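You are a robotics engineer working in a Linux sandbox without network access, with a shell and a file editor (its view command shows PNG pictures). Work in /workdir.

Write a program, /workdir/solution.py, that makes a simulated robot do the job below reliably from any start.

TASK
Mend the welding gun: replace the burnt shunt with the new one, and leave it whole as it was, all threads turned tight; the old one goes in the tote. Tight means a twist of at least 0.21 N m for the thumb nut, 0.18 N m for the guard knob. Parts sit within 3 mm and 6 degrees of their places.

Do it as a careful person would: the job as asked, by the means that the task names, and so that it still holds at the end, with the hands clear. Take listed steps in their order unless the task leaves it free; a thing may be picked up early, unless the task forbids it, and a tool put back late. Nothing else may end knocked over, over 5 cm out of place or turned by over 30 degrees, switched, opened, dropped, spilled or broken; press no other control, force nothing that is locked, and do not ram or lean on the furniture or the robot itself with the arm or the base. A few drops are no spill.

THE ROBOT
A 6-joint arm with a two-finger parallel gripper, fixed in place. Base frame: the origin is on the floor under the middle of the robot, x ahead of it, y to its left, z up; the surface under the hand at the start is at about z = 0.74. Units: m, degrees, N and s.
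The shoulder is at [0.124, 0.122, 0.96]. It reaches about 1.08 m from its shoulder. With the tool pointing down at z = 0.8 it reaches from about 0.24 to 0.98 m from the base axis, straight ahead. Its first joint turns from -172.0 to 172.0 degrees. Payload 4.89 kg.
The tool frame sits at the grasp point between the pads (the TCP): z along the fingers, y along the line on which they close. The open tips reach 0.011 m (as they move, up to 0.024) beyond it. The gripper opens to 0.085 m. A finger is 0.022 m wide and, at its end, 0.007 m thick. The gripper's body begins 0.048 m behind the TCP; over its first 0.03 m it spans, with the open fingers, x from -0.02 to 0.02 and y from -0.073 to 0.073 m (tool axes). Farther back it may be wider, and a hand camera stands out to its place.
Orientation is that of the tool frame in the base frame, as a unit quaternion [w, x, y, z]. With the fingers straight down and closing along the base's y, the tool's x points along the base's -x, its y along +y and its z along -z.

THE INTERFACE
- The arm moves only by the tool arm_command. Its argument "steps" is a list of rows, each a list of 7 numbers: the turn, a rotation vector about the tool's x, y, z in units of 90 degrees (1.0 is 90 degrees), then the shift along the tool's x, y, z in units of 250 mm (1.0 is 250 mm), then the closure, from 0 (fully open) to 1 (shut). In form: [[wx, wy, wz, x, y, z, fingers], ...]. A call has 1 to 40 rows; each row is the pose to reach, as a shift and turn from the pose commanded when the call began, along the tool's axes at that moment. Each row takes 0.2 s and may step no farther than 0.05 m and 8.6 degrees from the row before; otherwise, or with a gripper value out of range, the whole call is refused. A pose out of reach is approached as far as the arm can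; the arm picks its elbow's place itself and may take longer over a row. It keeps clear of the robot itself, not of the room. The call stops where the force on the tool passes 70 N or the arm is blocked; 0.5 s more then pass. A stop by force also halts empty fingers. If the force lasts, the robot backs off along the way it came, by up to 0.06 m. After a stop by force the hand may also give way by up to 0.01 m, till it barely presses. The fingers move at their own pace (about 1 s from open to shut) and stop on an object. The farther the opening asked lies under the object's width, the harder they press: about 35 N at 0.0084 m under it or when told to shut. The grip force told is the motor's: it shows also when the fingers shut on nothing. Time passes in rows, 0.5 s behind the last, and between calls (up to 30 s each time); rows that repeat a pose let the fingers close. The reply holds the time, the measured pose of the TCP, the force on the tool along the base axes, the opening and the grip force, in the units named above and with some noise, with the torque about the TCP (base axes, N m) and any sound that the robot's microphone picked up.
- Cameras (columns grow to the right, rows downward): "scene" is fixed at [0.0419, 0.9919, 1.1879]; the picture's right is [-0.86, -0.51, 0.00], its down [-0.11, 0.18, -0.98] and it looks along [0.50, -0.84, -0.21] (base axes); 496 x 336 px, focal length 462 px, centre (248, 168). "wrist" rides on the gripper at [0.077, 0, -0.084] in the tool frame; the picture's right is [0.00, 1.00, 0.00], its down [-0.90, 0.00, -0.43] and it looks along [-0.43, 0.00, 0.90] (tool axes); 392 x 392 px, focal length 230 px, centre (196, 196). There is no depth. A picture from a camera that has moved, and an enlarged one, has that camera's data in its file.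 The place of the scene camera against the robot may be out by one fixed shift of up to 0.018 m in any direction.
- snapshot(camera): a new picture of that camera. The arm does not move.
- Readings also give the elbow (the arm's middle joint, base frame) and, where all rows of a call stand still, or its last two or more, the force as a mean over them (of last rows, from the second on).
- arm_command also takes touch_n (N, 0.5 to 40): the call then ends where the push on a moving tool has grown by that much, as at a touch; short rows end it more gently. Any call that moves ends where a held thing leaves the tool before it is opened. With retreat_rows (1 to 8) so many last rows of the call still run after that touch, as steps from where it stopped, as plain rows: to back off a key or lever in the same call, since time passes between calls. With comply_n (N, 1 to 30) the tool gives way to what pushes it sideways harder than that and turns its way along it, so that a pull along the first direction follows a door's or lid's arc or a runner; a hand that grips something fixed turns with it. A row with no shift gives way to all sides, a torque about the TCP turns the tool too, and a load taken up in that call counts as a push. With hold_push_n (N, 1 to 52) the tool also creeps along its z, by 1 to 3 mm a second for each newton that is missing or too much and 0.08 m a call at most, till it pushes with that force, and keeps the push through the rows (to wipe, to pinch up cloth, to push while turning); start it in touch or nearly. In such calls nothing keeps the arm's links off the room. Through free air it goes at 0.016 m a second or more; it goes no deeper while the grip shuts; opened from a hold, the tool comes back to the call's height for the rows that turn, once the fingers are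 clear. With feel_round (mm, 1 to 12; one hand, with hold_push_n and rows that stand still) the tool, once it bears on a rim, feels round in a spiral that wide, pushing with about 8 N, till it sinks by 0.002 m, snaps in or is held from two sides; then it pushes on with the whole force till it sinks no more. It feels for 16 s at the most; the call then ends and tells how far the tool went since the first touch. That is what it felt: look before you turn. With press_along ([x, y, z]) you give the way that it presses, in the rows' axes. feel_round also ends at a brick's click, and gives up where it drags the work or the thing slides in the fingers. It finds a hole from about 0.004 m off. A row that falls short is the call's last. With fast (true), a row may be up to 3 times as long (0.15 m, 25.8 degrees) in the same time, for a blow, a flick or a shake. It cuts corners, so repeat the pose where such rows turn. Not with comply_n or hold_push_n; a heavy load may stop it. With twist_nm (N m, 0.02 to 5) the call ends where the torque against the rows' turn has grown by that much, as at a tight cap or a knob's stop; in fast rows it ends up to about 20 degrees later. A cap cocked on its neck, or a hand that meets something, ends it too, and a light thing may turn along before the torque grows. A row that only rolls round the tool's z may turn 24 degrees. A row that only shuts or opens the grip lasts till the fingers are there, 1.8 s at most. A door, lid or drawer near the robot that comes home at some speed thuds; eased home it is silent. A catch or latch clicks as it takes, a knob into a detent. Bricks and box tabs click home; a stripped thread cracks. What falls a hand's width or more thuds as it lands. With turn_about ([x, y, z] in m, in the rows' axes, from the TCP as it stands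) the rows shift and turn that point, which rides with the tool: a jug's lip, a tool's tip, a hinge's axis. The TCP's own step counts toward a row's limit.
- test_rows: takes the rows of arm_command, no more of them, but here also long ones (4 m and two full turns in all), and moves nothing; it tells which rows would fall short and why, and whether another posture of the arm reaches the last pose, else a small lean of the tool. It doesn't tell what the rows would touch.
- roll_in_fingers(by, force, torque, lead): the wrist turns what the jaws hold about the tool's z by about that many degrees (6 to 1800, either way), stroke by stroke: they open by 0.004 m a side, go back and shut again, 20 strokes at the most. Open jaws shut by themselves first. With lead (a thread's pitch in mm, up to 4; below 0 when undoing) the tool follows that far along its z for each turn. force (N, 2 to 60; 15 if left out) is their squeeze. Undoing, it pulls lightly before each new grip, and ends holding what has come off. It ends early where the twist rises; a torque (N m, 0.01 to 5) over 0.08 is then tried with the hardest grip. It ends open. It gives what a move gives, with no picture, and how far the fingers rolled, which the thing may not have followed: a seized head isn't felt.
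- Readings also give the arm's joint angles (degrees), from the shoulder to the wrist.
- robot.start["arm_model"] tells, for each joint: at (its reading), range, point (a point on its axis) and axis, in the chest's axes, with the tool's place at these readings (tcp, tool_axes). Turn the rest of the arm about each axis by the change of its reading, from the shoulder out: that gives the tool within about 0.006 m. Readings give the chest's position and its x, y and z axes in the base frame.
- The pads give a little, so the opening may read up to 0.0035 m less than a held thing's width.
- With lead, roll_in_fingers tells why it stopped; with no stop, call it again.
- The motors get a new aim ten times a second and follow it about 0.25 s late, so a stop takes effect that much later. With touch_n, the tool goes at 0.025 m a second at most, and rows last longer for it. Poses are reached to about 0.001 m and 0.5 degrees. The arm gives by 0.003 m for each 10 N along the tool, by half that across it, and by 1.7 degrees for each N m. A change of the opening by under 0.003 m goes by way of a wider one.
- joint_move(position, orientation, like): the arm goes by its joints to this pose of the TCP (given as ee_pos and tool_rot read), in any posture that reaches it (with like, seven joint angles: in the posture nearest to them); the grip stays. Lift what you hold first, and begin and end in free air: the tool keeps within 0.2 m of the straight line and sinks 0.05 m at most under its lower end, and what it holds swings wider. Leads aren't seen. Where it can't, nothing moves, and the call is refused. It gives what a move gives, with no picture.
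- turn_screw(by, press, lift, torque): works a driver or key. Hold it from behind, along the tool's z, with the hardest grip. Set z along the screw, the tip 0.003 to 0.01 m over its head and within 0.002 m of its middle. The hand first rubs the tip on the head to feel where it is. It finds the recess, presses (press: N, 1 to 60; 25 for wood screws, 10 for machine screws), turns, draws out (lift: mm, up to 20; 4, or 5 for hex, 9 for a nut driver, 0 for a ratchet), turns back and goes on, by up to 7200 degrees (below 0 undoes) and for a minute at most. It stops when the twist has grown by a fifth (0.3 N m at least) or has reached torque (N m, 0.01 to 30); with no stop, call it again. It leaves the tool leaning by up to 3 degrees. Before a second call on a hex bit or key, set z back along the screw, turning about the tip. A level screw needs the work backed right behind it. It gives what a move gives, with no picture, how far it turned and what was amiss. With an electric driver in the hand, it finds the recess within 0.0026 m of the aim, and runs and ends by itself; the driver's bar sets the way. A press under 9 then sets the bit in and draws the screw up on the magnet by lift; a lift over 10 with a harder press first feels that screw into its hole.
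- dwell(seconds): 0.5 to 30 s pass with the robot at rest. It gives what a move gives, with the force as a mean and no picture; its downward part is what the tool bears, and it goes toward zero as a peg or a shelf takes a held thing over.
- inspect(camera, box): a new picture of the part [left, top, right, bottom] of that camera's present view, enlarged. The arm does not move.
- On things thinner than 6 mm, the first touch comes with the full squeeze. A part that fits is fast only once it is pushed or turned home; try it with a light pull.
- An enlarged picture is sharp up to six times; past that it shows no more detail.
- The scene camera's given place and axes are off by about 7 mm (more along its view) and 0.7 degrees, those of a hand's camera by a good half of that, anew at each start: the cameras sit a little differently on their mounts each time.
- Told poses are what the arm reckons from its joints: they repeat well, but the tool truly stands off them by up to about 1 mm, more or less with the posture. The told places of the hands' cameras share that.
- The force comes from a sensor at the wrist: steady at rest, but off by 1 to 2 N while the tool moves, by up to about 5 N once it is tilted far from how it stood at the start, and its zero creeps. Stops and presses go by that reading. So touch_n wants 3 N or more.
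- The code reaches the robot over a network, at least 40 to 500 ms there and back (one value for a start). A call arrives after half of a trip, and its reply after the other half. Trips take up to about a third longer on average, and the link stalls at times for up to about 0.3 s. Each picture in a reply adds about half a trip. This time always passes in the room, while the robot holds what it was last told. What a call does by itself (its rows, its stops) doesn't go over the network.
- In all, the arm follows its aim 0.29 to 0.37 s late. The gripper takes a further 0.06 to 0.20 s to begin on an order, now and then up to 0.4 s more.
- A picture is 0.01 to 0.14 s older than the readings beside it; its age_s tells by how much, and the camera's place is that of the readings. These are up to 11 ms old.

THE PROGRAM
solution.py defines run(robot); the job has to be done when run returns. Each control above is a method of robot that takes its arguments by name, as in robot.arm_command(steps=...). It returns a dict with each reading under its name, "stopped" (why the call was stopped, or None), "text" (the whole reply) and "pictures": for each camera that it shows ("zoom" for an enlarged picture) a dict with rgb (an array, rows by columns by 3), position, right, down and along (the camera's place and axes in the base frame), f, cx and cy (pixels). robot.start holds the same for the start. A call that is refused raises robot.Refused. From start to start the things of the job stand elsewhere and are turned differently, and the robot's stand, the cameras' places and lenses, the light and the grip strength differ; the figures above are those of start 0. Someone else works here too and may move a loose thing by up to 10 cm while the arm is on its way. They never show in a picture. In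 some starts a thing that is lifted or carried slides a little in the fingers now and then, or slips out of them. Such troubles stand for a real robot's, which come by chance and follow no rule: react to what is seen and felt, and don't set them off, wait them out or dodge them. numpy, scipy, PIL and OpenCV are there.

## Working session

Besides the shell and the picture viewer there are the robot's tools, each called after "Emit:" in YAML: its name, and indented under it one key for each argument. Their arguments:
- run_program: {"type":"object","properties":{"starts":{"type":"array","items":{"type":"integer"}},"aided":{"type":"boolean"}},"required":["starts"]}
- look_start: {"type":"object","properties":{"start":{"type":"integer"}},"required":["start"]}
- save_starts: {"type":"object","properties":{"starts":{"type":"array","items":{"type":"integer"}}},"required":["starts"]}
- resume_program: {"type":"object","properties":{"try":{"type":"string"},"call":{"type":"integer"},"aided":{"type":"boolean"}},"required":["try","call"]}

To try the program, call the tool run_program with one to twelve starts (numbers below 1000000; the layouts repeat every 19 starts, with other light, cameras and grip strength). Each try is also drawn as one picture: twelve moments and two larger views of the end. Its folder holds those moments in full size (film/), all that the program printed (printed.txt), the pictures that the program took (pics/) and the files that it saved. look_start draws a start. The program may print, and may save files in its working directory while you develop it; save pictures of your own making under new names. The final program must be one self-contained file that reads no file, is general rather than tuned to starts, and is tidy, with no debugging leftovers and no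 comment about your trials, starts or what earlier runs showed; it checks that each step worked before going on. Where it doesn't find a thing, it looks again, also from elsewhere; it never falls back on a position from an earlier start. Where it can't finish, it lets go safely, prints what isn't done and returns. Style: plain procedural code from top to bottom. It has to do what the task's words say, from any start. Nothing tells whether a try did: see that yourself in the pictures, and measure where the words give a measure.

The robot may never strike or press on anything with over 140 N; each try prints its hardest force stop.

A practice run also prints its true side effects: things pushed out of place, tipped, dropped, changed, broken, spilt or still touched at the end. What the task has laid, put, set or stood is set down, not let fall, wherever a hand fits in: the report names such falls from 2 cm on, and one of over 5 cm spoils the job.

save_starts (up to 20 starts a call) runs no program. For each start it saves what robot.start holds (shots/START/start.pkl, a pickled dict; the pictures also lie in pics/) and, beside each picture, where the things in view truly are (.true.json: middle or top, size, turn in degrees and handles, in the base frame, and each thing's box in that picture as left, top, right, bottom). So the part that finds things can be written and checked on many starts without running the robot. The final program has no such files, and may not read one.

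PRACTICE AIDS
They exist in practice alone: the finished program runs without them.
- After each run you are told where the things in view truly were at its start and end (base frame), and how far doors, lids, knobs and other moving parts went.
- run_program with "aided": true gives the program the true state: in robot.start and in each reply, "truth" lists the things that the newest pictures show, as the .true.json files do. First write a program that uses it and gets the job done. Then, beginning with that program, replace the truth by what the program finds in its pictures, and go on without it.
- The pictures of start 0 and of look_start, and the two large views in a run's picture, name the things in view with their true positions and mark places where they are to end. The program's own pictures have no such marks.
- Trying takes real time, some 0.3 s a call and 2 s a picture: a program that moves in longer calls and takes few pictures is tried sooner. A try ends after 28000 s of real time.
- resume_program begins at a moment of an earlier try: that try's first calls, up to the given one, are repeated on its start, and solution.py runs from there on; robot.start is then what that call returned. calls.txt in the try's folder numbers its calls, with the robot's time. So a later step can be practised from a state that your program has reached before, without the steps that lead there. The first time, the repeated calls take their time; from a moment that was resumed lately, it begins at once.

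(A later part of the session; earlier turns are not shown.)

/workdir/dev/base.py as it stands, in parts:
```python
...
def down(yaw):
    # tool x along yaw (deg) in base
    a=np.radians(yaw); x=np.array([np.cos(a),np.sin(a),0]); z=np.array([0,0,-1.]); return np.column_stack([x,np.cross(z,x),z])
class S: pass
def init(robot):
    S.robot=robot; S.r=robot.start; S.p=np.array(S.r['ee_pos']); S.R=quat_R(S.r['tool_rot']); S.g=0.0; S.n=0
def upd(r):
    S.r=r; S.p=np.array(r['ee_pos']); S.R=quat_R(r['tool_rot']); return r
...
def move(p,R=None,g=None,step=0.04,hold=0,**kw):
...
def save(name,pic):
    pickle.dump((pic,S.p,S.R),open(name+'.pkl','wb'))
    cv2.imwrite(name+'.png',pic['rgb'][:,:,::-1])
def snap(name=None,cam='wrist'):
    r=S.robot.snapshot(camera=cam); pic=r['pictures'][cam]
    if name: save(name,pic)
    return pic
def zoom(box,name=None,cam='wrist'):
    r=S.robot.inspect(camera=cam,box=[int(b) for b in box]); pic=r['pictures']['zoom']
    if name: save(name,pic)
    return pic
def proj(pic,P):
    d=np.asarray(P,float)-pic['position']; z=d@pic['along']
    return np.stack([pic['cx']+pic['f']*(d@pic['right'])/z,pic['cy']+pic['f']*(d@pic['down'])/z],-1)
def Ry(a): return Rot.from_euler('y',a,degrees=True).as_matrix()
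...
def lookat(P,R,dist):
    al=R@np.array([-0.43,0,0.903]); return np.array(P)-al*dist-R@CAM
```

Emit:
run_program:
  starts: [0]
  aided: true

```text
start 0: the program ran to its end; ended at 14 s after 15 calls; force stops 0; side effects: none; picture: runs/002_start0/film.png
truly, at the start (base frame, m): new shunt middle [0.738, 0.238, 0.761], turned 24.0 degrees; pressure washer middle [0.545, 0.0, 0.821], turned -90.0 degrees; shunt guard middle [0.61, 0.0, 0.844], turned -90.0 degrees; guard knob middle [0.61, -0.052, 0.872], turned -90.0 degrees; burnt shunt middle [0.61, 0.0, 0.831], turned -90.0 degrees; tote top [0.665, -0.395, 0.744], turned -85.0 degrees
truly, at the end (base frame, m): new shunt middle [0.738, 0.238, 0.761], turned 24.0 degrees; pressure washer middle [0.545, 0.0, 0.821], turned -90.0 degrees; shunt guard middle [0.61, 0.0, 0.844], turned -90.0 degrees; guard knob middle [0.61, -0.052, 0.872], turned -90.0 degrees; burnt shunt middle [0.61, 0.0, 0.831], turned -90.0 degrees; tote top [0.665, -0.395, 0.744], turned -85.0 degrees
4, 0.05]
opening: 0.0852
grip_force: 0.0
joint angles: [-3.5, 9.1, 0.0, 92.4, 121.6, 88.8, -3.2]
elbow: [0.1281, 0.0033, 1.3799]
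joints allow a turn about the tool's z of: [170.0, -170.0]
chest position: [-0.0, -0.0, 0.96]
chest axes: [[1.0, 0.0, 0.0], [0.0, 1.0, 0.0], [0.0, 0.0, 1.0]]
dict_keys(['stopped', 'text', 'time_s', 'ee_pos', 'tool_rot', 'force', 'mean force', 'wrist_torque', 'opening', 'grip_force', 'joint angles', 'elbow', "joints allow a turn about the tool's z of", 'chest position', 'chest axes', 'truth', 'pictures'])
{'position': array([0.5946, 0.101 , 1.1608]), 'right': array([8.0e-04, 1.0e+00, 2.3e-03]), 'down': array([ 0.7002, -0.0022,  0.7139]), 'along': array([ 0.7139,  0.0011, -0.7002]), 'f': 460.6, 'cx': 392.0, 'cy': 392.0, 'age_s': 0.035, 'rgb': (392, 392, 3)}
{'position': array([0.5946, 0.101 , 1.1608]), 'right': array([8.0e-04, 1.0e+00, 2.3e-03]), 'down': array([ 0.7002, -0.0022,  0.7139]), 'along': array([ 0.7139,  0.0011, -0.7002]), 'f': 451.4, 'cx': 188.2, 'cy': 188.2, 'age_s': 0.049, 'rgb': (392, 392, 3)}
{'position': array([0.0419, 0.9919, 1.1879]), 'right': array([-0.8613, -0.5082,  0.    ]), 'down': array([-0.1075,  0.1822, -0.9774]), 'along': array([ 0.4967, -0.8418, -0.2115]), 'f': 1107.8, 'cx': 555.2, 'cy': 115.2, 'age_s': 0.106, 'rgb': (336, 496, 3)}
a t 5.7 p [0.6199, -0.0006, 0.9602] q [0.0, -0.001, 1.0, -0.002] F [0.2, 0.2, 0.1] T [-0.01, 0.03, 0.0] op 0.0852 0.0 stop None []
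a t 9.7 p [0.6101, -0.0998, 0.9296] q [-0.001, 0.708, 0.706, 0.002] F [0.2, -0.2, 0.0] T [0.03, 0.03, 0.0] op 0.0852 0.0 stop None []
a t 13.7 p [0.492, -0.0002, 0.945] q [0.216, 0.0, 0.976, 0.001] F [-0.2, -0.4, 1.7] T [0.05, 0.08, 0.05] op 0.0852 0.1 stop None []
[{'name': 'new shunt', 'centre': [0.738, 0.238, 0.761], 'size': [0.032, 0.164, 0.043], 'yaw': 24.0, 'tilt': 0, 'foot_top_z': [0.74, 0.783]}, {'name': 'pressure washer', 'centre': [0.545, 0.0, 0.821], 'size': [0.031, 0.029, 0.01], 'yaw': -90.0, 'tilt': 0, 'foot_top_z': [0.816, 0.826]}, {'name': 'shunt guard', 'centre': [0.61, 0.0, 0.844], 'size': [0.132, 0.176, 0.033], 'yaw': -90.0, 'tilt': 0, 'foot_top_z': [0.828, 0.861]}, {'name': 'guard knob', 'centre': [0.61, -0.052, 0.872], 'size': [0.034, 0.032, 0.023], 'yaw': -90.0, 'tilt': 0, 'foot_top_z': [0.861, 0.884]}, {'name': 'burnt shunt', 'centre': [0.61, 0.0, 0.831], 'size': [0.032, 0.164, 0.043], 'yaw': -90.0, 'tilt': 0, 'foot_top_z': [0.81, 0.853]}, {'name': 'tote', 'top': [0.665, -0.395, 0.744], 'size': [0.198, 0.098], 'yaw': -85.0}]
```

```bash
cd /workdir; ls -R runs/002_start0; cat runs/002_start0/printed.txt | head -40; cat runs/002_start0/calls.txt; cat > dev/mont.py <<'EOF'
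import sys
from PIL import Image, ImageDraw
# mont.py out cols scale files...
out=sys.argv[1]; cols=int(sys.argv[2]); sc=float(sys.argv[3]); fs=sys.argv[4:]
ims=[Image.open(f).convert('RGB') for f in fs]
ims=[i.resize((int(i.width*sc),int(i.height*sc)),Image.LANCZOS) for i in ims]
w=max(i.width for i in ims); h=max(i.height for i in ims)
M=Image.new('RGB',(w*cols,h*((len(ims)+cols-1)//cols)))
for k,i in enumerate(ims):
    ImageDraw.Draw(i).text((3,3),fs[k].split('/')[-1][:-4],fill=(0,255,0))
    M.paste(i,(w*(k%cols),h*(k//cols)))
M.save(out)
EOF
```

```text
runs/002_start0:
calls.txt
film
film.png
g1.pkl
g1.png
g1z.pkl
g1z.png
g2.pkl
g2.png
g2z.pkl
g2z.png
g3.pkl
g3.png
g3z.pkl
g3z.png
leaf.pkl
leaf.png
leaf_a.pkl
leaf_a.png
leaf_b.pkl
leaf_b.png
leaf_c.pkl
leaf_c.png
leaf_s.pkl
leaf_s.png
pics
printed.txt
solution.py

runs/002_start0/film:
00_0s.png
01_0s.png
02_6s.png
03_6s.png
04_6s.png
05_6s.png
06_14s.png
07_14s.png
08_14s.png
09_14s.png
10_14s.png
11_14s.png

runs/002_start0/pics:
000_scene.json
000_scene.png
000_wrist.json
000_wrist.png
002_wrist.json
002_wrist.png
003_zoom.json
003_zoom.png
004_zoom.json
004_zoom.png
005_zoom.json
005_zoom.png
006_zoom.json
006_zoom.png
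009_wrist.json
009_wrist.png
010_zoom.json
010_zoom.png
012_wrist.json
012_wrist.png
013_zoom.json
013_zoom.png
016_wrist.json
016_wrist.png
017_zoom.json
017_zoom.png
['Refused', 'start']
[{'name': 'new shunt', 'centre': [0.738, 0.238, 0.761], 'size': [0.032, 0.164, 0.043], 'yaw': 24.0, 'tilt': 0, 'foot_top_z': [0.74, 0.783]}, {'name': 'pressure washer', 'centre': [0.545, 0.0, 0.821], 'size': [0.031, 0.029, 0.01], 'yaw': -90.0, 'tilt': 0, 'foot_top_z': [0.816, 0.826]}, {'name': 'shunt guard', 'centre': [0.61, 0.0, 0.844], 'size': [0.132, 0.176, 0.033], 'yaw': -90.0, 'tilt': 0, 'foot_top_z': [0.828, 0.861]}, {'name': 'guard knob', 'centre': [0.61, -0.052, 0.872], 'size': [0.034, 0.032, 0.023], 'yaw': -90.0, 'tilt': 0, 'foot_top_z': [0.861, 0.884]}, {'name': 'burnt shunt', 'centre': [0.61, 0.0, 0.831], 'size': [0.032, 0.164, 0.043], 'yaw': -90.0, 'tilt': 0, 'foot_top_z': [0.81, 0.853]}, {'name': 'tote', 'top': [0.665, -0.395, 0.744], 'size': [0.198, 0.098], 'yaw': -85.0}]
[0.69592122 0.1        1.10799088]
time_s: 2.5
ee_pos: [0.6957, 0.1008, 1.1081]
tool_rot: [0.174, 0.0, 0.985, 0.0]
force: [0.6, -0.7, 1.0]
mean force: [0.53, -0.14, 1.3]
wrist_torque: [0.07, 0.14, 0.05]
opening: 0.0852
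grip_force: 0.0
joint angles: [-3.5, 9.1, 0.0, 92.4, 121.6, 88.8, -3.2]
elbow: [0.1281, 0.0033, 1.3799]
joints allow a turn about the tool's z of: [170.0, -170.0]
chest position: [-0.0, -0.0, 0.96]
chest axes: [[1.0, 0.0, 0.0], [0.0, 1.0, 0.0], [0.0, 0.0, 1.0]]
dict_keys(['stopped', 'text', 'time_s', 'ee_pos', 'tool_rot', 'force', 'mean force', 'wrist_torque', 'opening', 'grip_force', 'joint angles', 'elbow', "joints allow a turn about the tool's z of", 'chest position', 'chest axes', 'truth', 'pictures'])
{'position': array([0.5946, 0.101 , 1.1608]), 'right': array([8.0e-04, 1.0e+00, 2.3e-03]), 'down': array([ 0.7002, -0.0022,  0.7139]), 'along': array([ 0.7139,  0.0011, -0.7002]), 'f': 460.6, 'cx': 392.0, 'cy': 392.0, 'age_s': 0.035, 'rgb': (392, 392, 3)}
{'position': array([0.5946, 0.101 , 1.1608]), 'right': array([8.0e-04, 1.0e+00, 2.3e-03]), 'down': array([ 0.7002, -0.0022,  0.7139]), 'along': array([ 0.7139,  0.0011, -0.7002]), 'f': 451.4, 'cx': 188.2, 'cy': 188.2, 'age_s': 0.049, 'rgb': (392, 392, 3)}
{'position': array([0.0419, 0.9919, 1.1879]), 'right': array([-0.8613, -0.5082,  0.    ]), 'down': array([-0.1075,  0.1822, -0.9774]), 'along': array([ 0.4967, -0.8418, -0.2115]), 'f': 1107.8, 'cx': 555.2, 'cy': 115.2, 'age_s': 0.106, 'rgb': (336, 496, 3)}
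a t 5.7 p [0.6199, -0.0006, 0.9602] q [0.0, -0.001, 1.0, -0.002] F [0.2, 0.2, 0.1] T [-0.01, 0.03, 0.0] op 0.0852 0.0 stop None []
a t 9.7 p [0.6101, -0.0998, 0.9296] q [-0.001, 0.708, 0.706, 0.002] F [0.2, -0.2, 0.0] T [0.03, 0.03, 0.0] op 0.0852 0.0 stop None []
a t 13.7 p [0.492, -0.0002, 0.945] q [0.216, 0.0, 0.976, 0.001] F [-0.2, -0.4, 1.7] T [0.05, 0.08, 0.05] op 0.0852 0.1 stop None []
[{'name': 'new shunt', 'centre': [0.738, 0.238, 0.761], 'size': [0.032, 0.164, 0.043], 'yaw': 24.0, 'tilt': 0, 'foot_top_z': [0.74, 0.783]}, {'name': 'pressure washer', 'centre': [0.545, 0.0, 0.821], 'size': [0.031, 0.029, 0.01], 'yaw': -90.0, 'tilt': 0, 'foot_top_z': [0.816, 0.826]}, {'name': 'shunt guard', 'centre': [0.61, 0.0, 0.844], 'size': [0.132, 0.176, 0.033], 'yaw': -90.0, 'tilt': 0, 'foot_top_z': [0.828, 0.861]}, {'name': 'guard knob', 'centre': [0.61, -0.052, 0.872], 'size': [0.034, 0.032, 0.023], 'yaw': -90.0, 'tilt': 0, 'foot_top_z': [0.861, 0.884]}, {'name': 'burnt shunt', 'centre': [0.61, 0.0, 0.831], 'size': [0.032, 0.164, 0.043], 'yaw': -90.0, 'tilt': 0, 'foot_top_z': [0.81, 0.853]}, {'name': 'tote', 'top': [0.665, -0.395, 0.744], 'size': [0.198, 0.098], 'yaw': -85.0}]
1 2.5 s arm_command
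2 2.7 s snapshot
3 2.9 s inspect
4 3.1 s inspect
5 3.2 s inspect
6 3.5 s inspect
7 5.7 s arm_command
8 5.8 s snapshot
9 6.0 s inspect
10 9.7 s arm_command
11 9.8 s snapshot
12 10.0 s inspect
13 13.7 s arm_command
14 13.8 s snapshot
15 13.9 s inspect
```

```bash
cd /workdir/runs/002_start0; python3 -c "
from PIL import Image
for n in ['leaf','leaf_a','leaf_b','leaf_c']: Image.open(n+'.png').rotate(180).save('/tmp/'+n+'.png')
"; python3 ../../dev/mont.py /tmp/m.png 2 2 /tmp/leaf.png /tmp/leaf_c.png leaf_s.png;  python3 ../../dev/mont.py /tmp/m2.png 3 1.6 g1.png g2.png g3.png g1z.png g2z.png g3z.png
```

```text
(no output)
```

View /tmp/m.png

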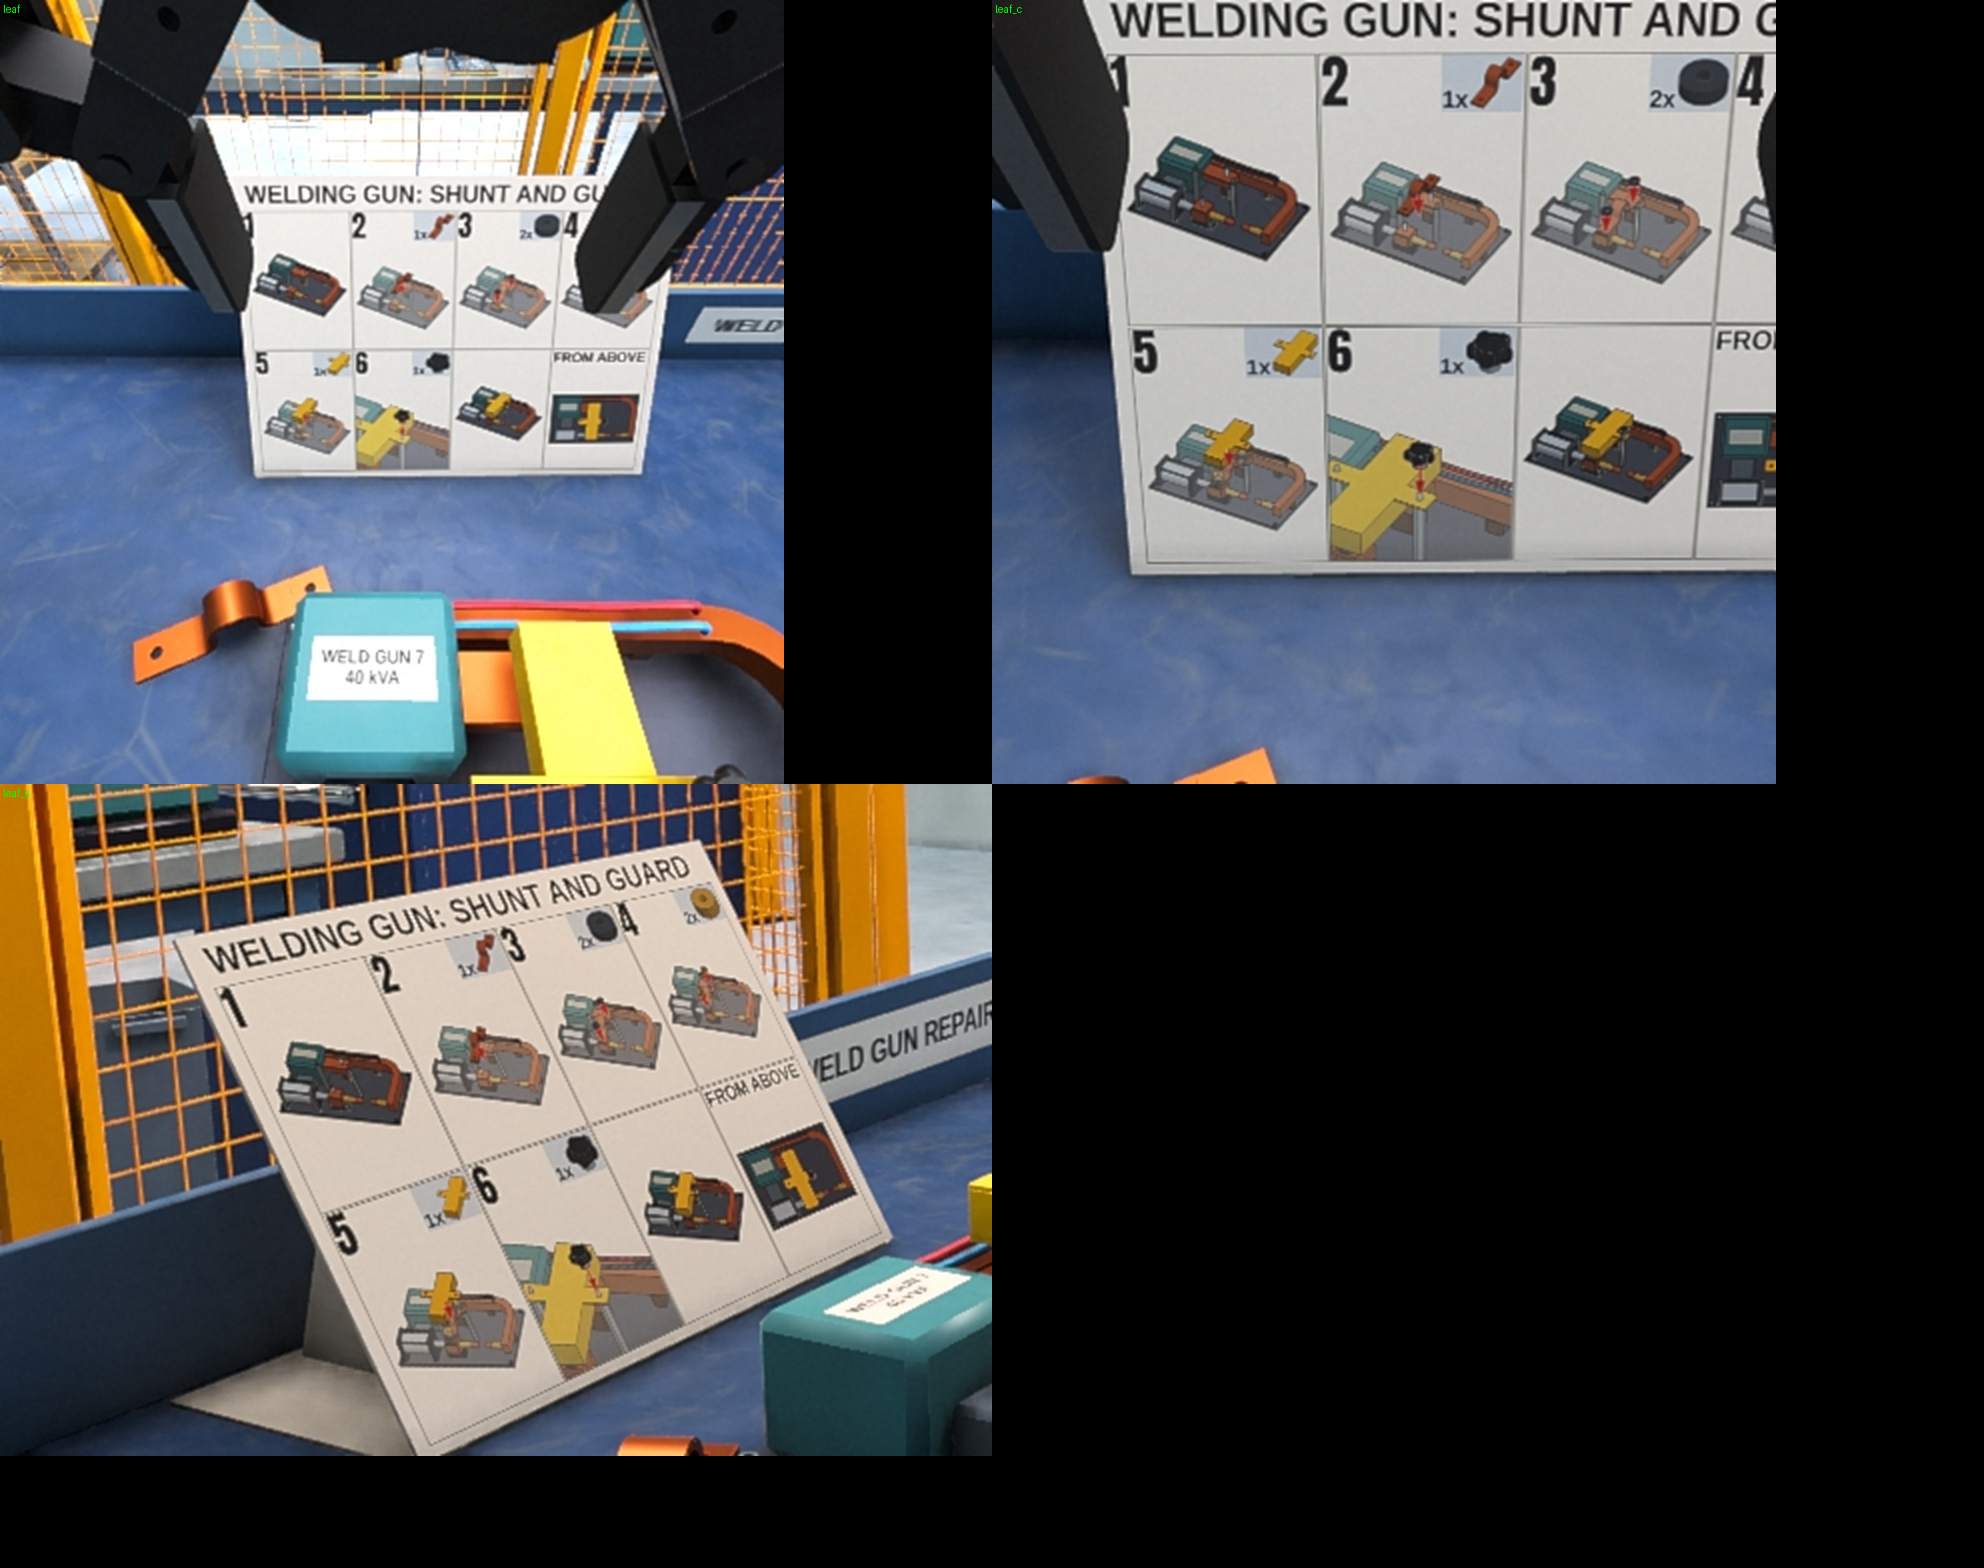

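View /tmp/m2.png

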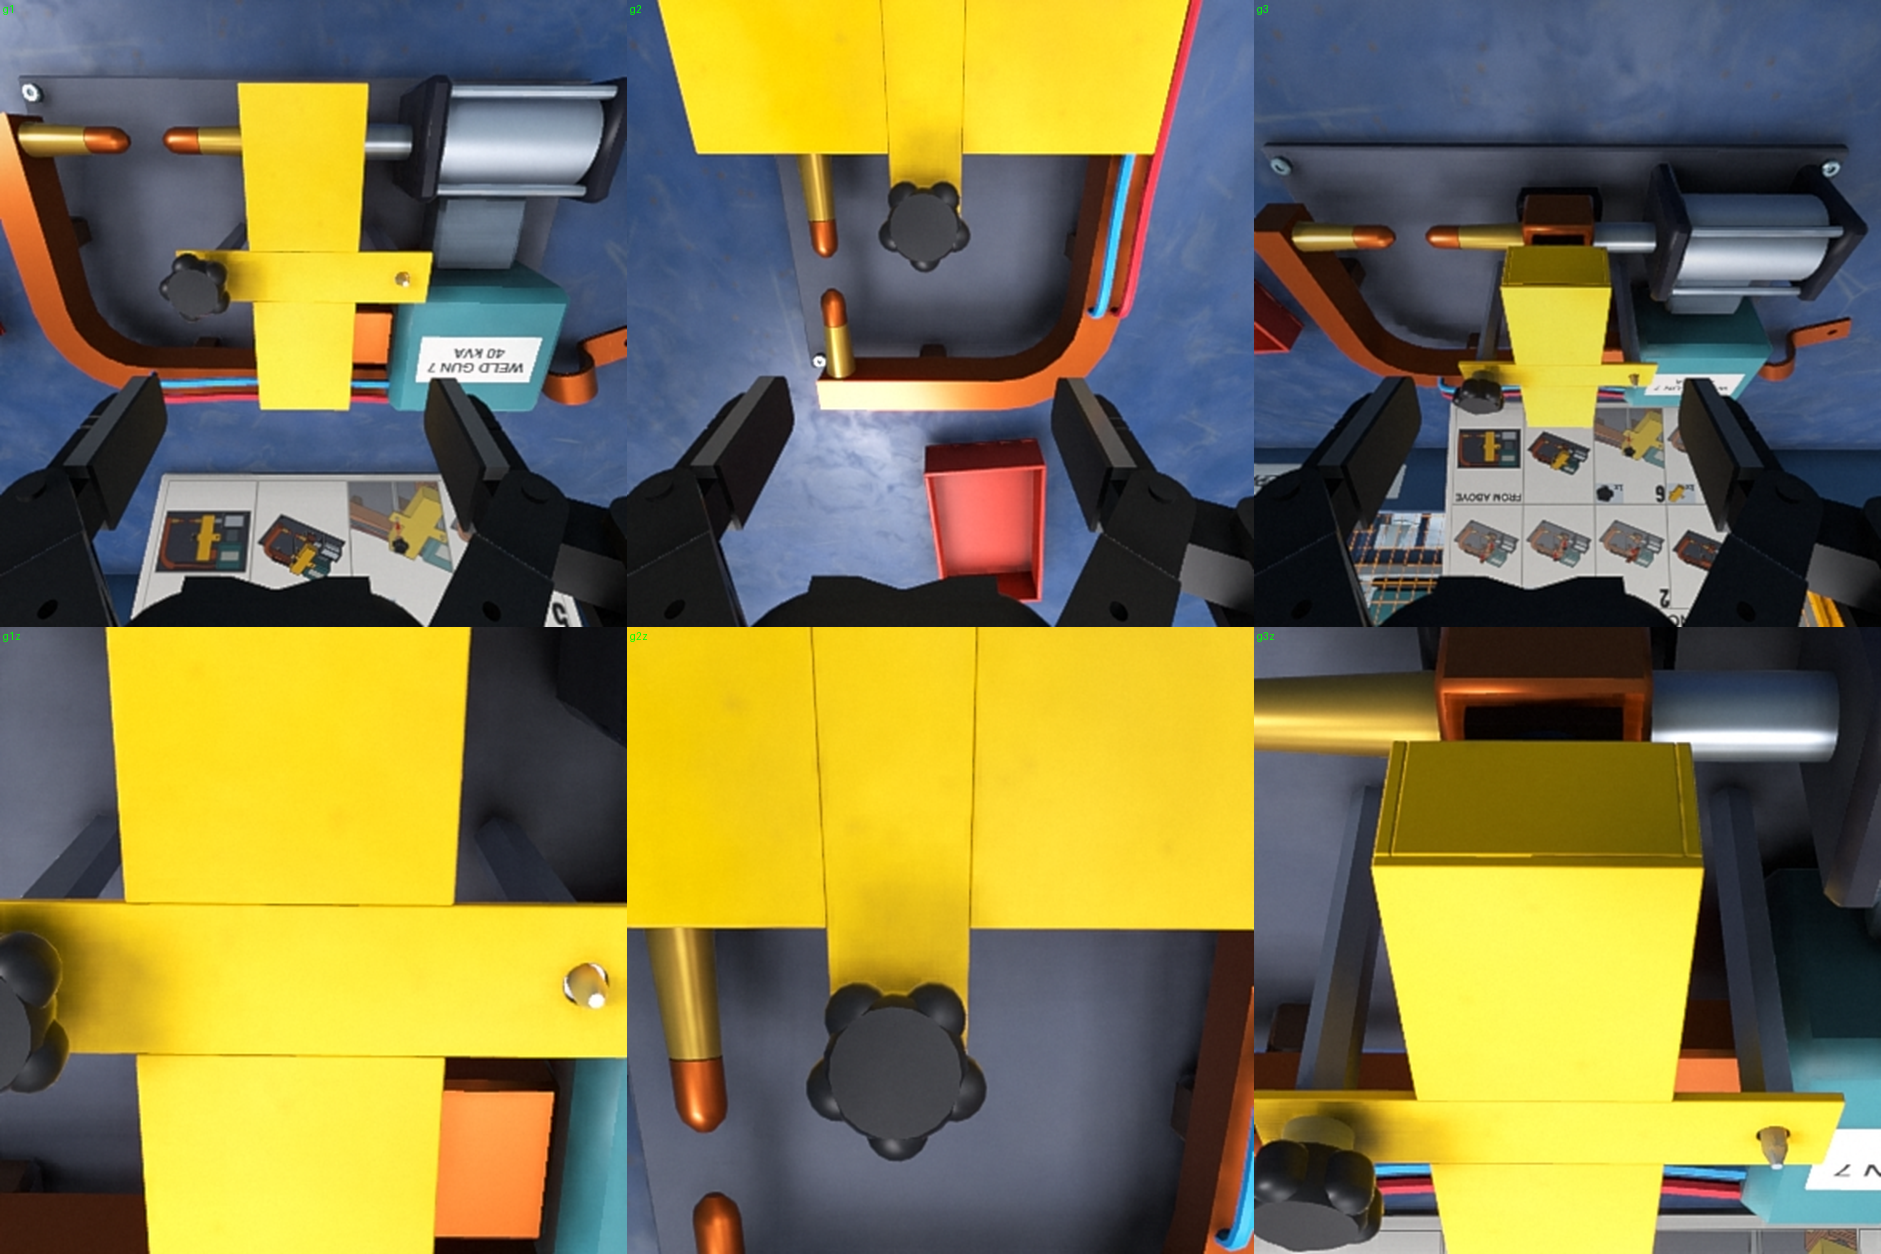

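```bash
cd /workdir; cat >> dev/base.py <<'EOF'
def tr(r,names=None):
    for t in r.get('truth') or []:
        if names is None or any(n in t['name'] for n in names): print('    ',t)
def grip(g,n=1,**kw):
    S.g=g
    return upd(S.robot.arm_command(steps=[[0,0,0,0,0,0,g]]*n,**kw))
def G(w): return float(np.clip(1-w/0.085,0,1))
def txt(r):
    print('   |',' | '.join(l for l in r['text'].split('\n') if not l.startswith(('chest','elbow','joints allow'))))
EOF
cat > dev/ex2.py <<'EOF'
def run(robot):
    init(robot)
    R=down(180)
    k=np.array([0.61,-0.052,0])
    r=move(k+[0,0,0.93],R,g=G(0.05),hold=2); txt(r)
    snap('k0')
    r=move(k+[0,0,0.889],R,touch_n=5); txt(r)
    snap('k1'); snap('k1s','scene')
    for i in range(4):
        r=upd(robot.roll_in_fingers(by=-720,force=30,torque=1.0,lead=-1.0)); txt(r)
        print([k for k in r.keys()])
        snap('k2_%d'%i); tr(robot.snapshot(camera='wrist'),['knob'])
        if r['grip_force']>5: break
EOF
cat dev/base.py dev/ex2.py > solution.py
```

```text
(no output)
```

Emit:
run_program:
  starts: [0]
  aided: true

```text
start 0: the program ran to its end; ended at 225 s after 17 calls; force stops 0; side effects: wg knob is still touched; picture: runs/003_start0/film.png
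truly, at the start (base frame, m): new shunt middle [0.738, 0.238, 0.761], turned 24.0 degrees; pressure washer middle [0.545, 0.0, 0.821], turned -90.0 degrees; shunt guard middle [0.61, 0.0, 0.844], turned -90.0 degrees; guard knob middle [0.61, -0.052, 0.872], turned -90.0 degrees; burnt shunt middle [0.61, 0.0, 0.831], turned -90.0 degrees; tote top [0.665, -0.395, 0.744], turned -85.0 degrees
truly, at the end (base frame, m): new shunt middle [0.738, 0.238, 0.761], turned 24.0 degrees; pressure washer middle [0.545, 0.0, 0.821], turned -90.0 degrees; shunt guard middle [0.61, 0.0, 0.844], turned -90.0 degrees; guard knob middle [0.61, -0.052, 0.884], turned 39.0 degrees; burnt shunt middle [0.61, 0.0, 0.831], turned -90.0 degrees; tote top [0.665, -0.395, 0.744], turned -85.0 degrees; tote middle [0.665, -0.395, 0.757], turned -85.0 degrees; leaflet middle [0.984, 0.045, 0.873], turned -89.0 degrees
: -720.0 | strokes: 6
['stopped', 'text', 'time_s', 'ee_pos', 'tool_rot', 'force', 'mean force', 'wrist_torque', 'opening', 'grip_force', 'joint angles', 'elbow', 'chest position', 'chest axes', 'fingers rolled', 'strokes', 'truth', 'pictures']
     {'name': 'guard knob', 'centre': [0.61, -0.052, 0.874], 'size': [0.034, 0.032, 0.023], 'yaw': -90.0, 'tilt': 0, 'foot_top_z': [0.863, 0.886]}
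   | time_s: 144.8 | ee_pos: [0.6097, -0.0522, 0.8953] | tool_rot: [0.005, 0.004, 1.0, -0.002] | force: [-0.2, -0.2, 0.3] | mean force: [-0.18, -0.15, 0.36] | wrist_torque: [0.03, -0.02, -0.01] | opening: 0.0495 | grip_force: 0.1 | joint angles: [-19.5, 16.0, 0.0, 110.3, 126.9, 90.0, -19.0] | fingers rolled: -720.0 | strokes: 6
['stopped', 'text', 'time_s', 'ee_pos', 'tool_rot', 'force', 'mean force', 'wrist_torque', 'opening', 'grip_force', 'joint angles', 'elbow', 'chest position', 'chest axes', 'fingers rolled', 'strokes', 'truth', 'pictures']
     {'name': 'guard knob', 'centre': [0.61, -0.052, 0.876], 'size': [0.034, 0.032, 0.023], 'yaw': -91.0, 'tilt': 0, 'foot_top_z': [0.865, 0.888]}
   | time_s: 215.0 | ee_pos: [0.6097, -0.0526, 0.8983] | tool_rot: [0.009, 0.004, 1.0, 0.009] | force: [-0.1, -0.3, 0.6] | mean force: [-0.23, -0.16, 0.39] | wrist_torque: [0.04, -0.02, 0.0] | opening: 0.0504 | grip_force: 0.1 | joint angles: [-20.1, 15.6, 0.0, 110.3, 126.6, 88.7, -19.6] | fingers rolled: -720.0 | strokes: 6
['stopped', 'text', 'time_s', 'ee_pos', 'tool_rot', 'force', 'mean force', 'wrist_torque', 'opening', 'grip_force', 'joint angles', 'elbow', 'chest position', 'chest axes', 'fingers rolled', 'strokes', 'truth', 'pictures']
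     {'name': 'guard knob', 'centre': [0.61, -0.052, 0.878], 'size': [0.034, 0.032, 0.023], 'yaw': -91.0, 'tilt': 0, 'foot_top_z': [0.867, 0.89]}
   | time_s: 224.4 | ee_pos: [0.6096, -0.0527, 0.9037] | tool_rot: [-0.011, 0.904, -0.427, 0.004] | force: [-0.5, -0.3, -0.3] | wrist_torque: [0.05, -0.07, -0.01] | opening: 0.0336 | grip_force: 34.9 | joint angles: [-20.0, 15.2, 0.0, 109.9, 125.7, 88.8, -149.5] | fingers rolled: -130.0 | strokes: 2 | stopped: it has come off its thread and is still held
['stopped', 'text', 'time_s', 'ee_pos', 'tool_rot', 'force', 'wrist_torque', 'opening', 'grip_force', 'joint angles', 'elbow', 'chest position', 'chest axes', 'fingers rolled', 'strokes', 'truth', 'pictures']
     {'name': 'guard knob', 'centre': [0.61, -0.052, 0.884], 'size': [0.034, 0.032, 0.023], 'yaw': 39.0, 'tilt': 2, 'foot_top_z': [0.871, 0.896]}
```

```bash
cd /workdir; d=$(ls -d runs/* | tail -1); echo $d; cat $d/printed.txt
```

```text
runs/003_start0
   | time_s: 2.4 | ee_pos: [0.6096, -0.0512, 0.9301] | tool_rot: [0.0, 0.0, 1.0, 0.0] | force: [0.0, -0.5, 0.1] | mean force: [0.64, -0.21, -0.15] | wrist_torque: [0.07, 0.01, 0.01] | opening: 0.0504 | grip_force: 0.1 | joint angles: [-19.4, 13.4, 0.0, 107.4, 120.9, 90.0, -19.4]
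   | time_s: 5.0 | ee_pos: [0.6103, -0.0523, 0.8887] | tool_rot: [0.001, 0.0, 1.0, 0.0] | force: [-0.1, -0.4, 0.2] | wrist_torque: [0.06, 0.0, 0.02] | opening: 0.0504 | grip_force: 0.2 | joint angles: [-19.5, 16.8, 0.0, 110.2, 127.1, 90.0, -19.4]
   | time_s: 74.3 | ee_pos: [0.6098, -0.0519, 0.8922] | tool_rot: [0.004, 0.0, 1.0, -0.005] | force: [-0.1, 0.0, 0.1] | mean force: [-0.13, 0.04, 0.05] | wrist_torque: [0.0, -0.02, 0.0] | opening: 0.0504 | grip_force: 0.0 | joint angles: [-19.3, 16.3, 0.0, 110.5, 127.5, 90.4, -19.3] | fingers rolled: -720.0 | strokes: 6
['stopped', 'text', 'time_s', 'ee_pos', 'tool_rot', 'force', 'mean force', 'wrist_torque', 'opening', 'grip_force', 'joint angles', 'elbow', 'chest position', 'chest axes', 'fingers rolled', 'strokes', 'truth', 'pictures']
     {'name': 'guard knob', 'centre': [0.61, -0.052, 0.874], 'size': [0.034, 0.032, 0.023], 'yaw': -90.0, 'tilt': 0, 'foot_top_z': [0.863, 0.886]}
   | time_s: 144.8 | ee_pos: [0.6097, -0.0522, 0.8953] | tool_rot: [0.005, 0.004, 1.0, -0.002] | force: [-0.2, -0.2, 0.3] | mean force: [-0.18, -0.15, 0.36] | wrist_torque: [0.03, -0.02, -0.01] | opening: 0.0495 | grip_force: 0.1 | joint angles: [-19.5, 16.0, 0.0, 110.3, 126.9, 90.0, -19.0] | fingers rolled: -720.0 | strokes: 6
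['stopped', 'text', 'time_s', 'ee_pos', 'tool_rot', 'force', 'mean force', 'wrist_torque', 'opening', 'grip_force', 'joint angles', 'elbow', 'chest position', 'chest axes', 'fingers rolled', 'strokes', 'truth', 'pictures']
     {'name': 'guard knob', 'centre': [0.61, -0.052, 0.876], 'size': [0.034, 0.032, 0.023], 'yaw': -91.0, 'tilt': 0, 'foot_top_z': [0.865, 0.888]}
   | time_s: 215.0 | ee_pos: [0.6097, -0.0526, 0.8983] | tool_rot: [0.009, 0.004, 1.0, 0.009] | force: [-0.1, -0.3, 0.6] | mean force: [-0.23, -0.16, 0.39] | wrist_torque: [0.04, -0.02, 0.0] | opening: 0.0504 | grip_force: 0.1 | joint angles: [-20.1, 15.6, 0.0, 110.3, 126.6, 88.7, -19.6] | fingers rolled: -720.0 | strokes: 6
['stopped', 'text', 'time_s', 'ee_pos', 'tool_rot', 'force', 'mean force', 'wrist_torque', 'opening', 'grip_force', 'joint angles', 'elbow', 'chest position', 'chest axes', 'fingers rolled', 'strokes', 'truth', 'pictures']
     {'name': 'guard knob', 'centre': [0.61, -0.052, 0.878], 'size': [0.034, 0.032, 0.023], 'yaw': -91.0, 'tilt': 0, 'foot_top_z': [0.867, 0.89]}
   | time_s: 224.4 | ee_pos: [0.6096, -0.0527, 0.9037] | tool_rot: [-0.011, 0.904, -0.427, 0.004] | force: [-0.5, -0.3, -0.3] | wrist_torque: [0.05, -0.07, -0.01] | opening: 0.0336 | grip_force: 34.9 | joint angles: [-20.0, 15.2, 0.0, 109.9, 125.7, 88.8, -149.5] | fingers rolled: -130.0 | strokes: 2 | stopped: it has come off its thread and is still held
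['stopped', 'text', 'time_s', 'ee_pos', 'tool_rot', 'force', 'wrist_torque', 'opening', 'grip_force', 'joint angles', 'elbow', 'chest position', 'chest axes', 'fingers rolled', 'strokes', 'truth', 'pictures']
     {'name': 'guard knob', 'centre': [0.61, -0.052, 0.884], 'size': [0.034, 0.032, 0.023], 'yaw': 39.0, 'tilt': 2, 'foot_top_z': [0.871, 0.896]}
```

```bash
cd /workdir; cat runs/003_start0/calls.txt | tail -5; cat > dev/ex3.py <<'EOF'
def run(robot):
    init(robot); S.g=1.0
    r=move(S.p+[0,0,0.04],hold=1); txt(r)
    R=down(180)
    r=move([0.61,-0.052,0.95],R,hold=2); txt(r)
    snap('a0'); zoom([131,190,261,320],'a1'); 
    sc=robot.start['pictures'].get('scene') or snap(None,'scene')
    c=proj(sc,[0.61,-0.052,0.90]); zoom([c[0]-41,c[1]-28,c[0]+41,c[1]+28],'a2','scene')
    r=move([0.42,-0.15,0.95],R); 
    r=move([0.42,-0.15,0.785],R); 
    r=move([0.42,-0.15,0.755],R,touch_n=4); txt(r)
    r=grip(G(0.06)); txt(r)
    r=move([0.42,-0.15,0.82],R,hold=2); snap('a3'); tr(robot.snapshot(camera='wrist'),['knob'])
    r=move([0.42,-0.15,0.95],R,g=0)
    r=move([0.61,0,0.93],R,hold=2); snap('a4'); zoom([50,120,180,250],'a5')
    R2=down(180)@Ry(-25)
    r=move(lookat([0.61,-0.052,0.865],R2,0.20),R2,hold=2); zoom([163,163,229,229],'a6')
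    r=move([0.61,0,0.93],R,hold=2)
    r=move([0.61,0,0.853],R,touch_n=4); txt(r); snap('a7')
EOF
cat dev/base.py dev/ex3.py > solution.py
```

```text
13 215.1 s snapshot
14 215.3 s snapshot
15 224.4 s roll_in_fingers
16 224.6 s snapshot
17 224.7 s snapshot
```

Emit:
resume_program:
  try: "003_start0"
  call: 15
  aided: true

```text
start 0: the program ran to its end; ended at 253 s after 22 calls; force stops 0; side effects: none; picture: runs/004_start0/film.png
truly, at the start (base frame, m): new shunt middle [0.738, 0.238, 0.761], turned 24.0 degrees; pressure washer middle [0.545, 0.0, 0.821], turned -90.0 degrees; shunt guard middle [0.61, 0.0, 0.844], turned -90.0 degrees; guard knob middle [0.61, -0.052, 0.872], turned -90.0 degrees; burnt shunt middle [0.61, 0.0, 0.831], turned -90.0 degrees; tote top [0.665, -0.395, 0.744], turned -85.0 degrees
truly, at the end (base frame, m): new shunt middle [0.738, 0.238, 0.761], turned 24.0 degrees; pressure washer middle [0.545, 0.0, 0.821], turned -90.0 degrees; shunt guard middle [0.61, 0.0, 0.844], turned -90.0 degrees; guard knob middle [0.42, -0.15, 0.751], turned -90.0 degrees; burnt shunt middle [0.61, 0.0, 0.831], turned -90.0 degrees; tote top [0.665, -0.395, 0.744], turned -85.0 degrees; leaflet middle [0.984, 0.045, 0.873], turned -89.0 degrees; tote middle [0.665, -0.395, 0.757], turned -85.0 degrees
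   | time_s: 225.8 | ee_pos: [0.6097, -0.0523, 0.9438] | tool_rot: [-0.011, 0.904, -0.426, 0.004] | force: [0.0, -0.7, -0.1] | wrist_torque: [0.1, 0.01, -0.01] | opening: 0.0336 | grip_force: 34.7 | joint angles: [-20.0, 12.1, 0.0, 107.0, 119.7, 88.8, -149.5]
   | time_s: 230.4 | ee_pos: [0.6095, -0.052, 0.9503] | tool_rot: [0.001, -0.002, 1.0, 0.0] | force: [-0.2, -0.4, -0.1] | mean force: [-0.22, -0.45, -0.04] | wrist_torque: [0.06, -0.05, 0.0] | opening: 0.0336 | grip_force: 34.8 | joint angles: [-19.5, 12.0, 0.0, 105.8, 118.0, 90.0, -19.6]
   | time_s: 236.8 | ee_pos: [0.4204, -0.1496, 0.7715] | tool_rot: [0.003, -0.002, 1.0, 0.001] | force: [0.0, -0.4, 2.2] | wrist_torque: [0.08, 0.0, 0.01] | opening: 0.0336 | grip_force: 34.5 | joint angles: [-42.8, 14.5, 0.0, 141.6, 156.2, 89.7, -43.1] | stopped in row 1: the force on the tool changed by as much as was asked; the commanded pose now lies on the row's line, as far along as the tool got
   | time_s: 238.4 | ee_pos: [0.4207, -0.1501, 0.7714] | tool_rot: [0.003, -0.002, 1.0, 0.001] | force: [0.0, -0.4, 0.5] | mean force: [-0.14, -0.53, 0.65] | wrist_torque: [0.07, 0.01, 0.01] | opening: 0.0603 | grip_force: 0.2 | joint angles: [-42.8, 14.5, 0.0, 141.5, 156.2, 89.7, -43.1]
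     {'name': 'guard knob', 'centre': [0.42, -0.15, 0.751], 'size': [0.034, 0.032, 0.023], 'yaw': -90.0, 'tilt': 0, 'foot_top_z': [0.74, 0.763]}
   | time_s: 252.3 | ee_pos: [0.61, 0.0003, 0.8767] | tool_rot: [0.001, 0.002, 1.0, -0.003] | force: [-0.4, 0.6, 1.7] | wrist_torque: [0.04, -0.07, 0.0] | opening: 0.0852 | grip_force: 0.2 | joint angles: [-13.9, 17.6, 0.0, 111.4, 129.1, 90.4, -13.7] | stopped in row 2: the force on the tool changed by as much as was asked; the commanded pose now lies on the row's line, as far along as the tool got
```

```bash
cd /workdir; d=$(ls -d runs/* | tail -1); echo $d; cd $d; python3 ../../dev/mont.py /tmp/m.png 4 1.2 a[0-7].png; tail -3 calls.txt
```

```text
runs/004_start0
35 249.1 s arm_command
36 252.3 s arm_command
37 252.5 s snapshot
```

View /tmp/m.png

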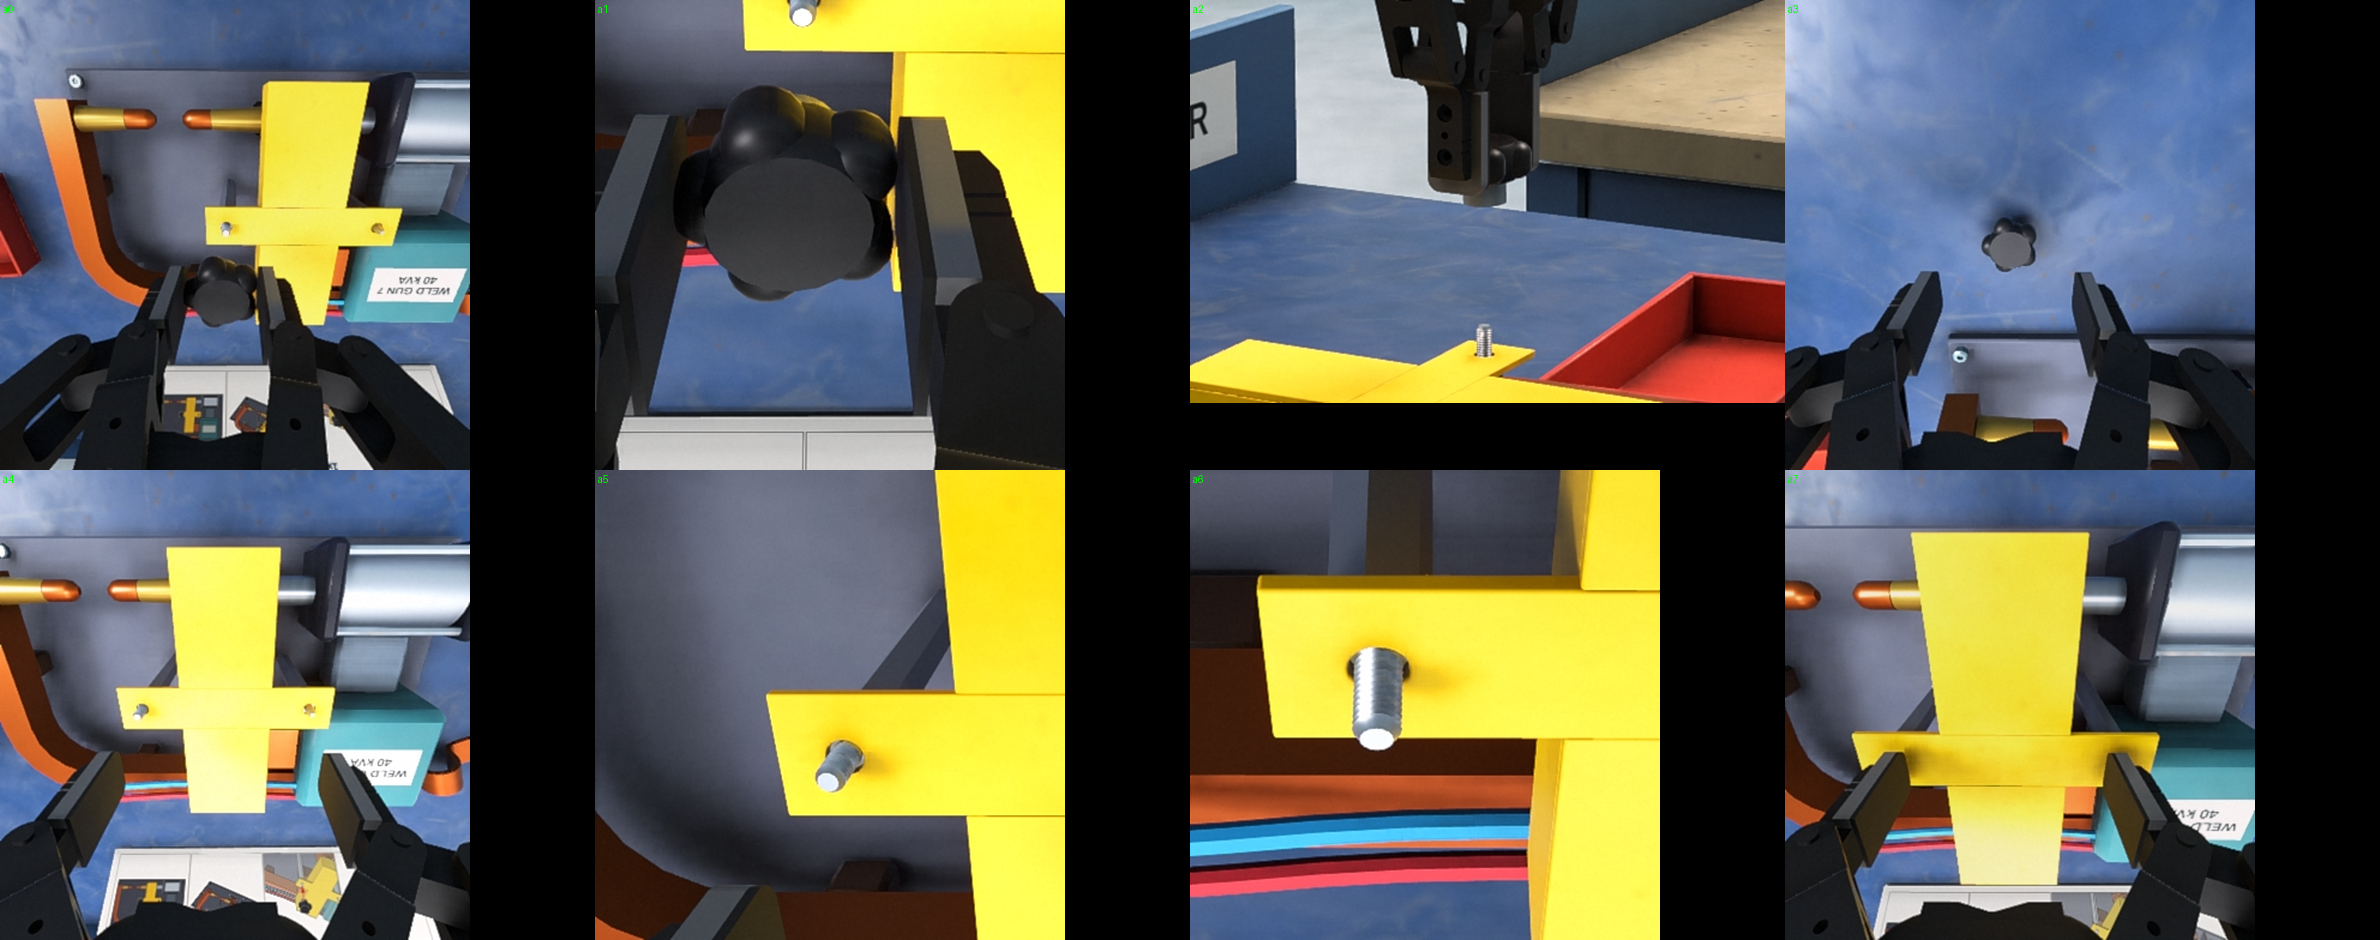

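```bash
cd /workdir; cat > dev/ex4.py <<'EOF'
def run(robot):
    init(robot); S.g=0.0
    R=down(180)
    r=move([0.61,0,0.90],R)
    r=move([0.638,0,0.90],R,g=G(0.075),hold=1)
    r=move([0.638,0,0.856],R,touch_n=4); txt(r); snap('a0')
    r=grip(1.0); txt(r)
    r=move(S.p+[0,0,0.025],step=0.005,hold=2); txt(r); snap('a1')
    r=move([0.638,0,0.95],R,hold=3); txt(r); tr(robot.snapshot(camera='wrist'),['guard'])
    r=move([0.448,0.10,0.95],R); 
    r=move([0.448,0.10,0.785],R); 
    r=move([0.448,0.10,0.755],R,touch_n=4); txt(r)
    r=grip(G(0.075)); txt(r)
    r=move([0.448,0.10,0.86],R,hold=2); snap('a2'); tr(robot.snapshot(camera='wrist'),['guard'])
    r=move([0.448,0.10,0.95],R,g=0)
    r=move([0.64,0,0.92],R,hold=2); snap('a3'); tr(robot.snapshot(camera='wrist')); zoom([146,60,246,160],'a4')
    R2=down(90)@Ry(-30)
    r=move(lookat([0.61,0,0.83],R2,0.22),R2,hold=2); snap('a5'); zoom([90,163,156,229],'a6');  zoom([236,163,302,229],'a7')
    sc=snap(None,'scene')
    c=proj(sc,[0.61,0,0.83]); zoom([c[0]-41,c[1]-28,c[0]+41,c[1]+28],'a8','scene')
    r=move([0.64,0,0.95],R,hold=2)
EOF
cat dev/base.py dev/ex4.py > solution.py
```

```text
(no output)
```

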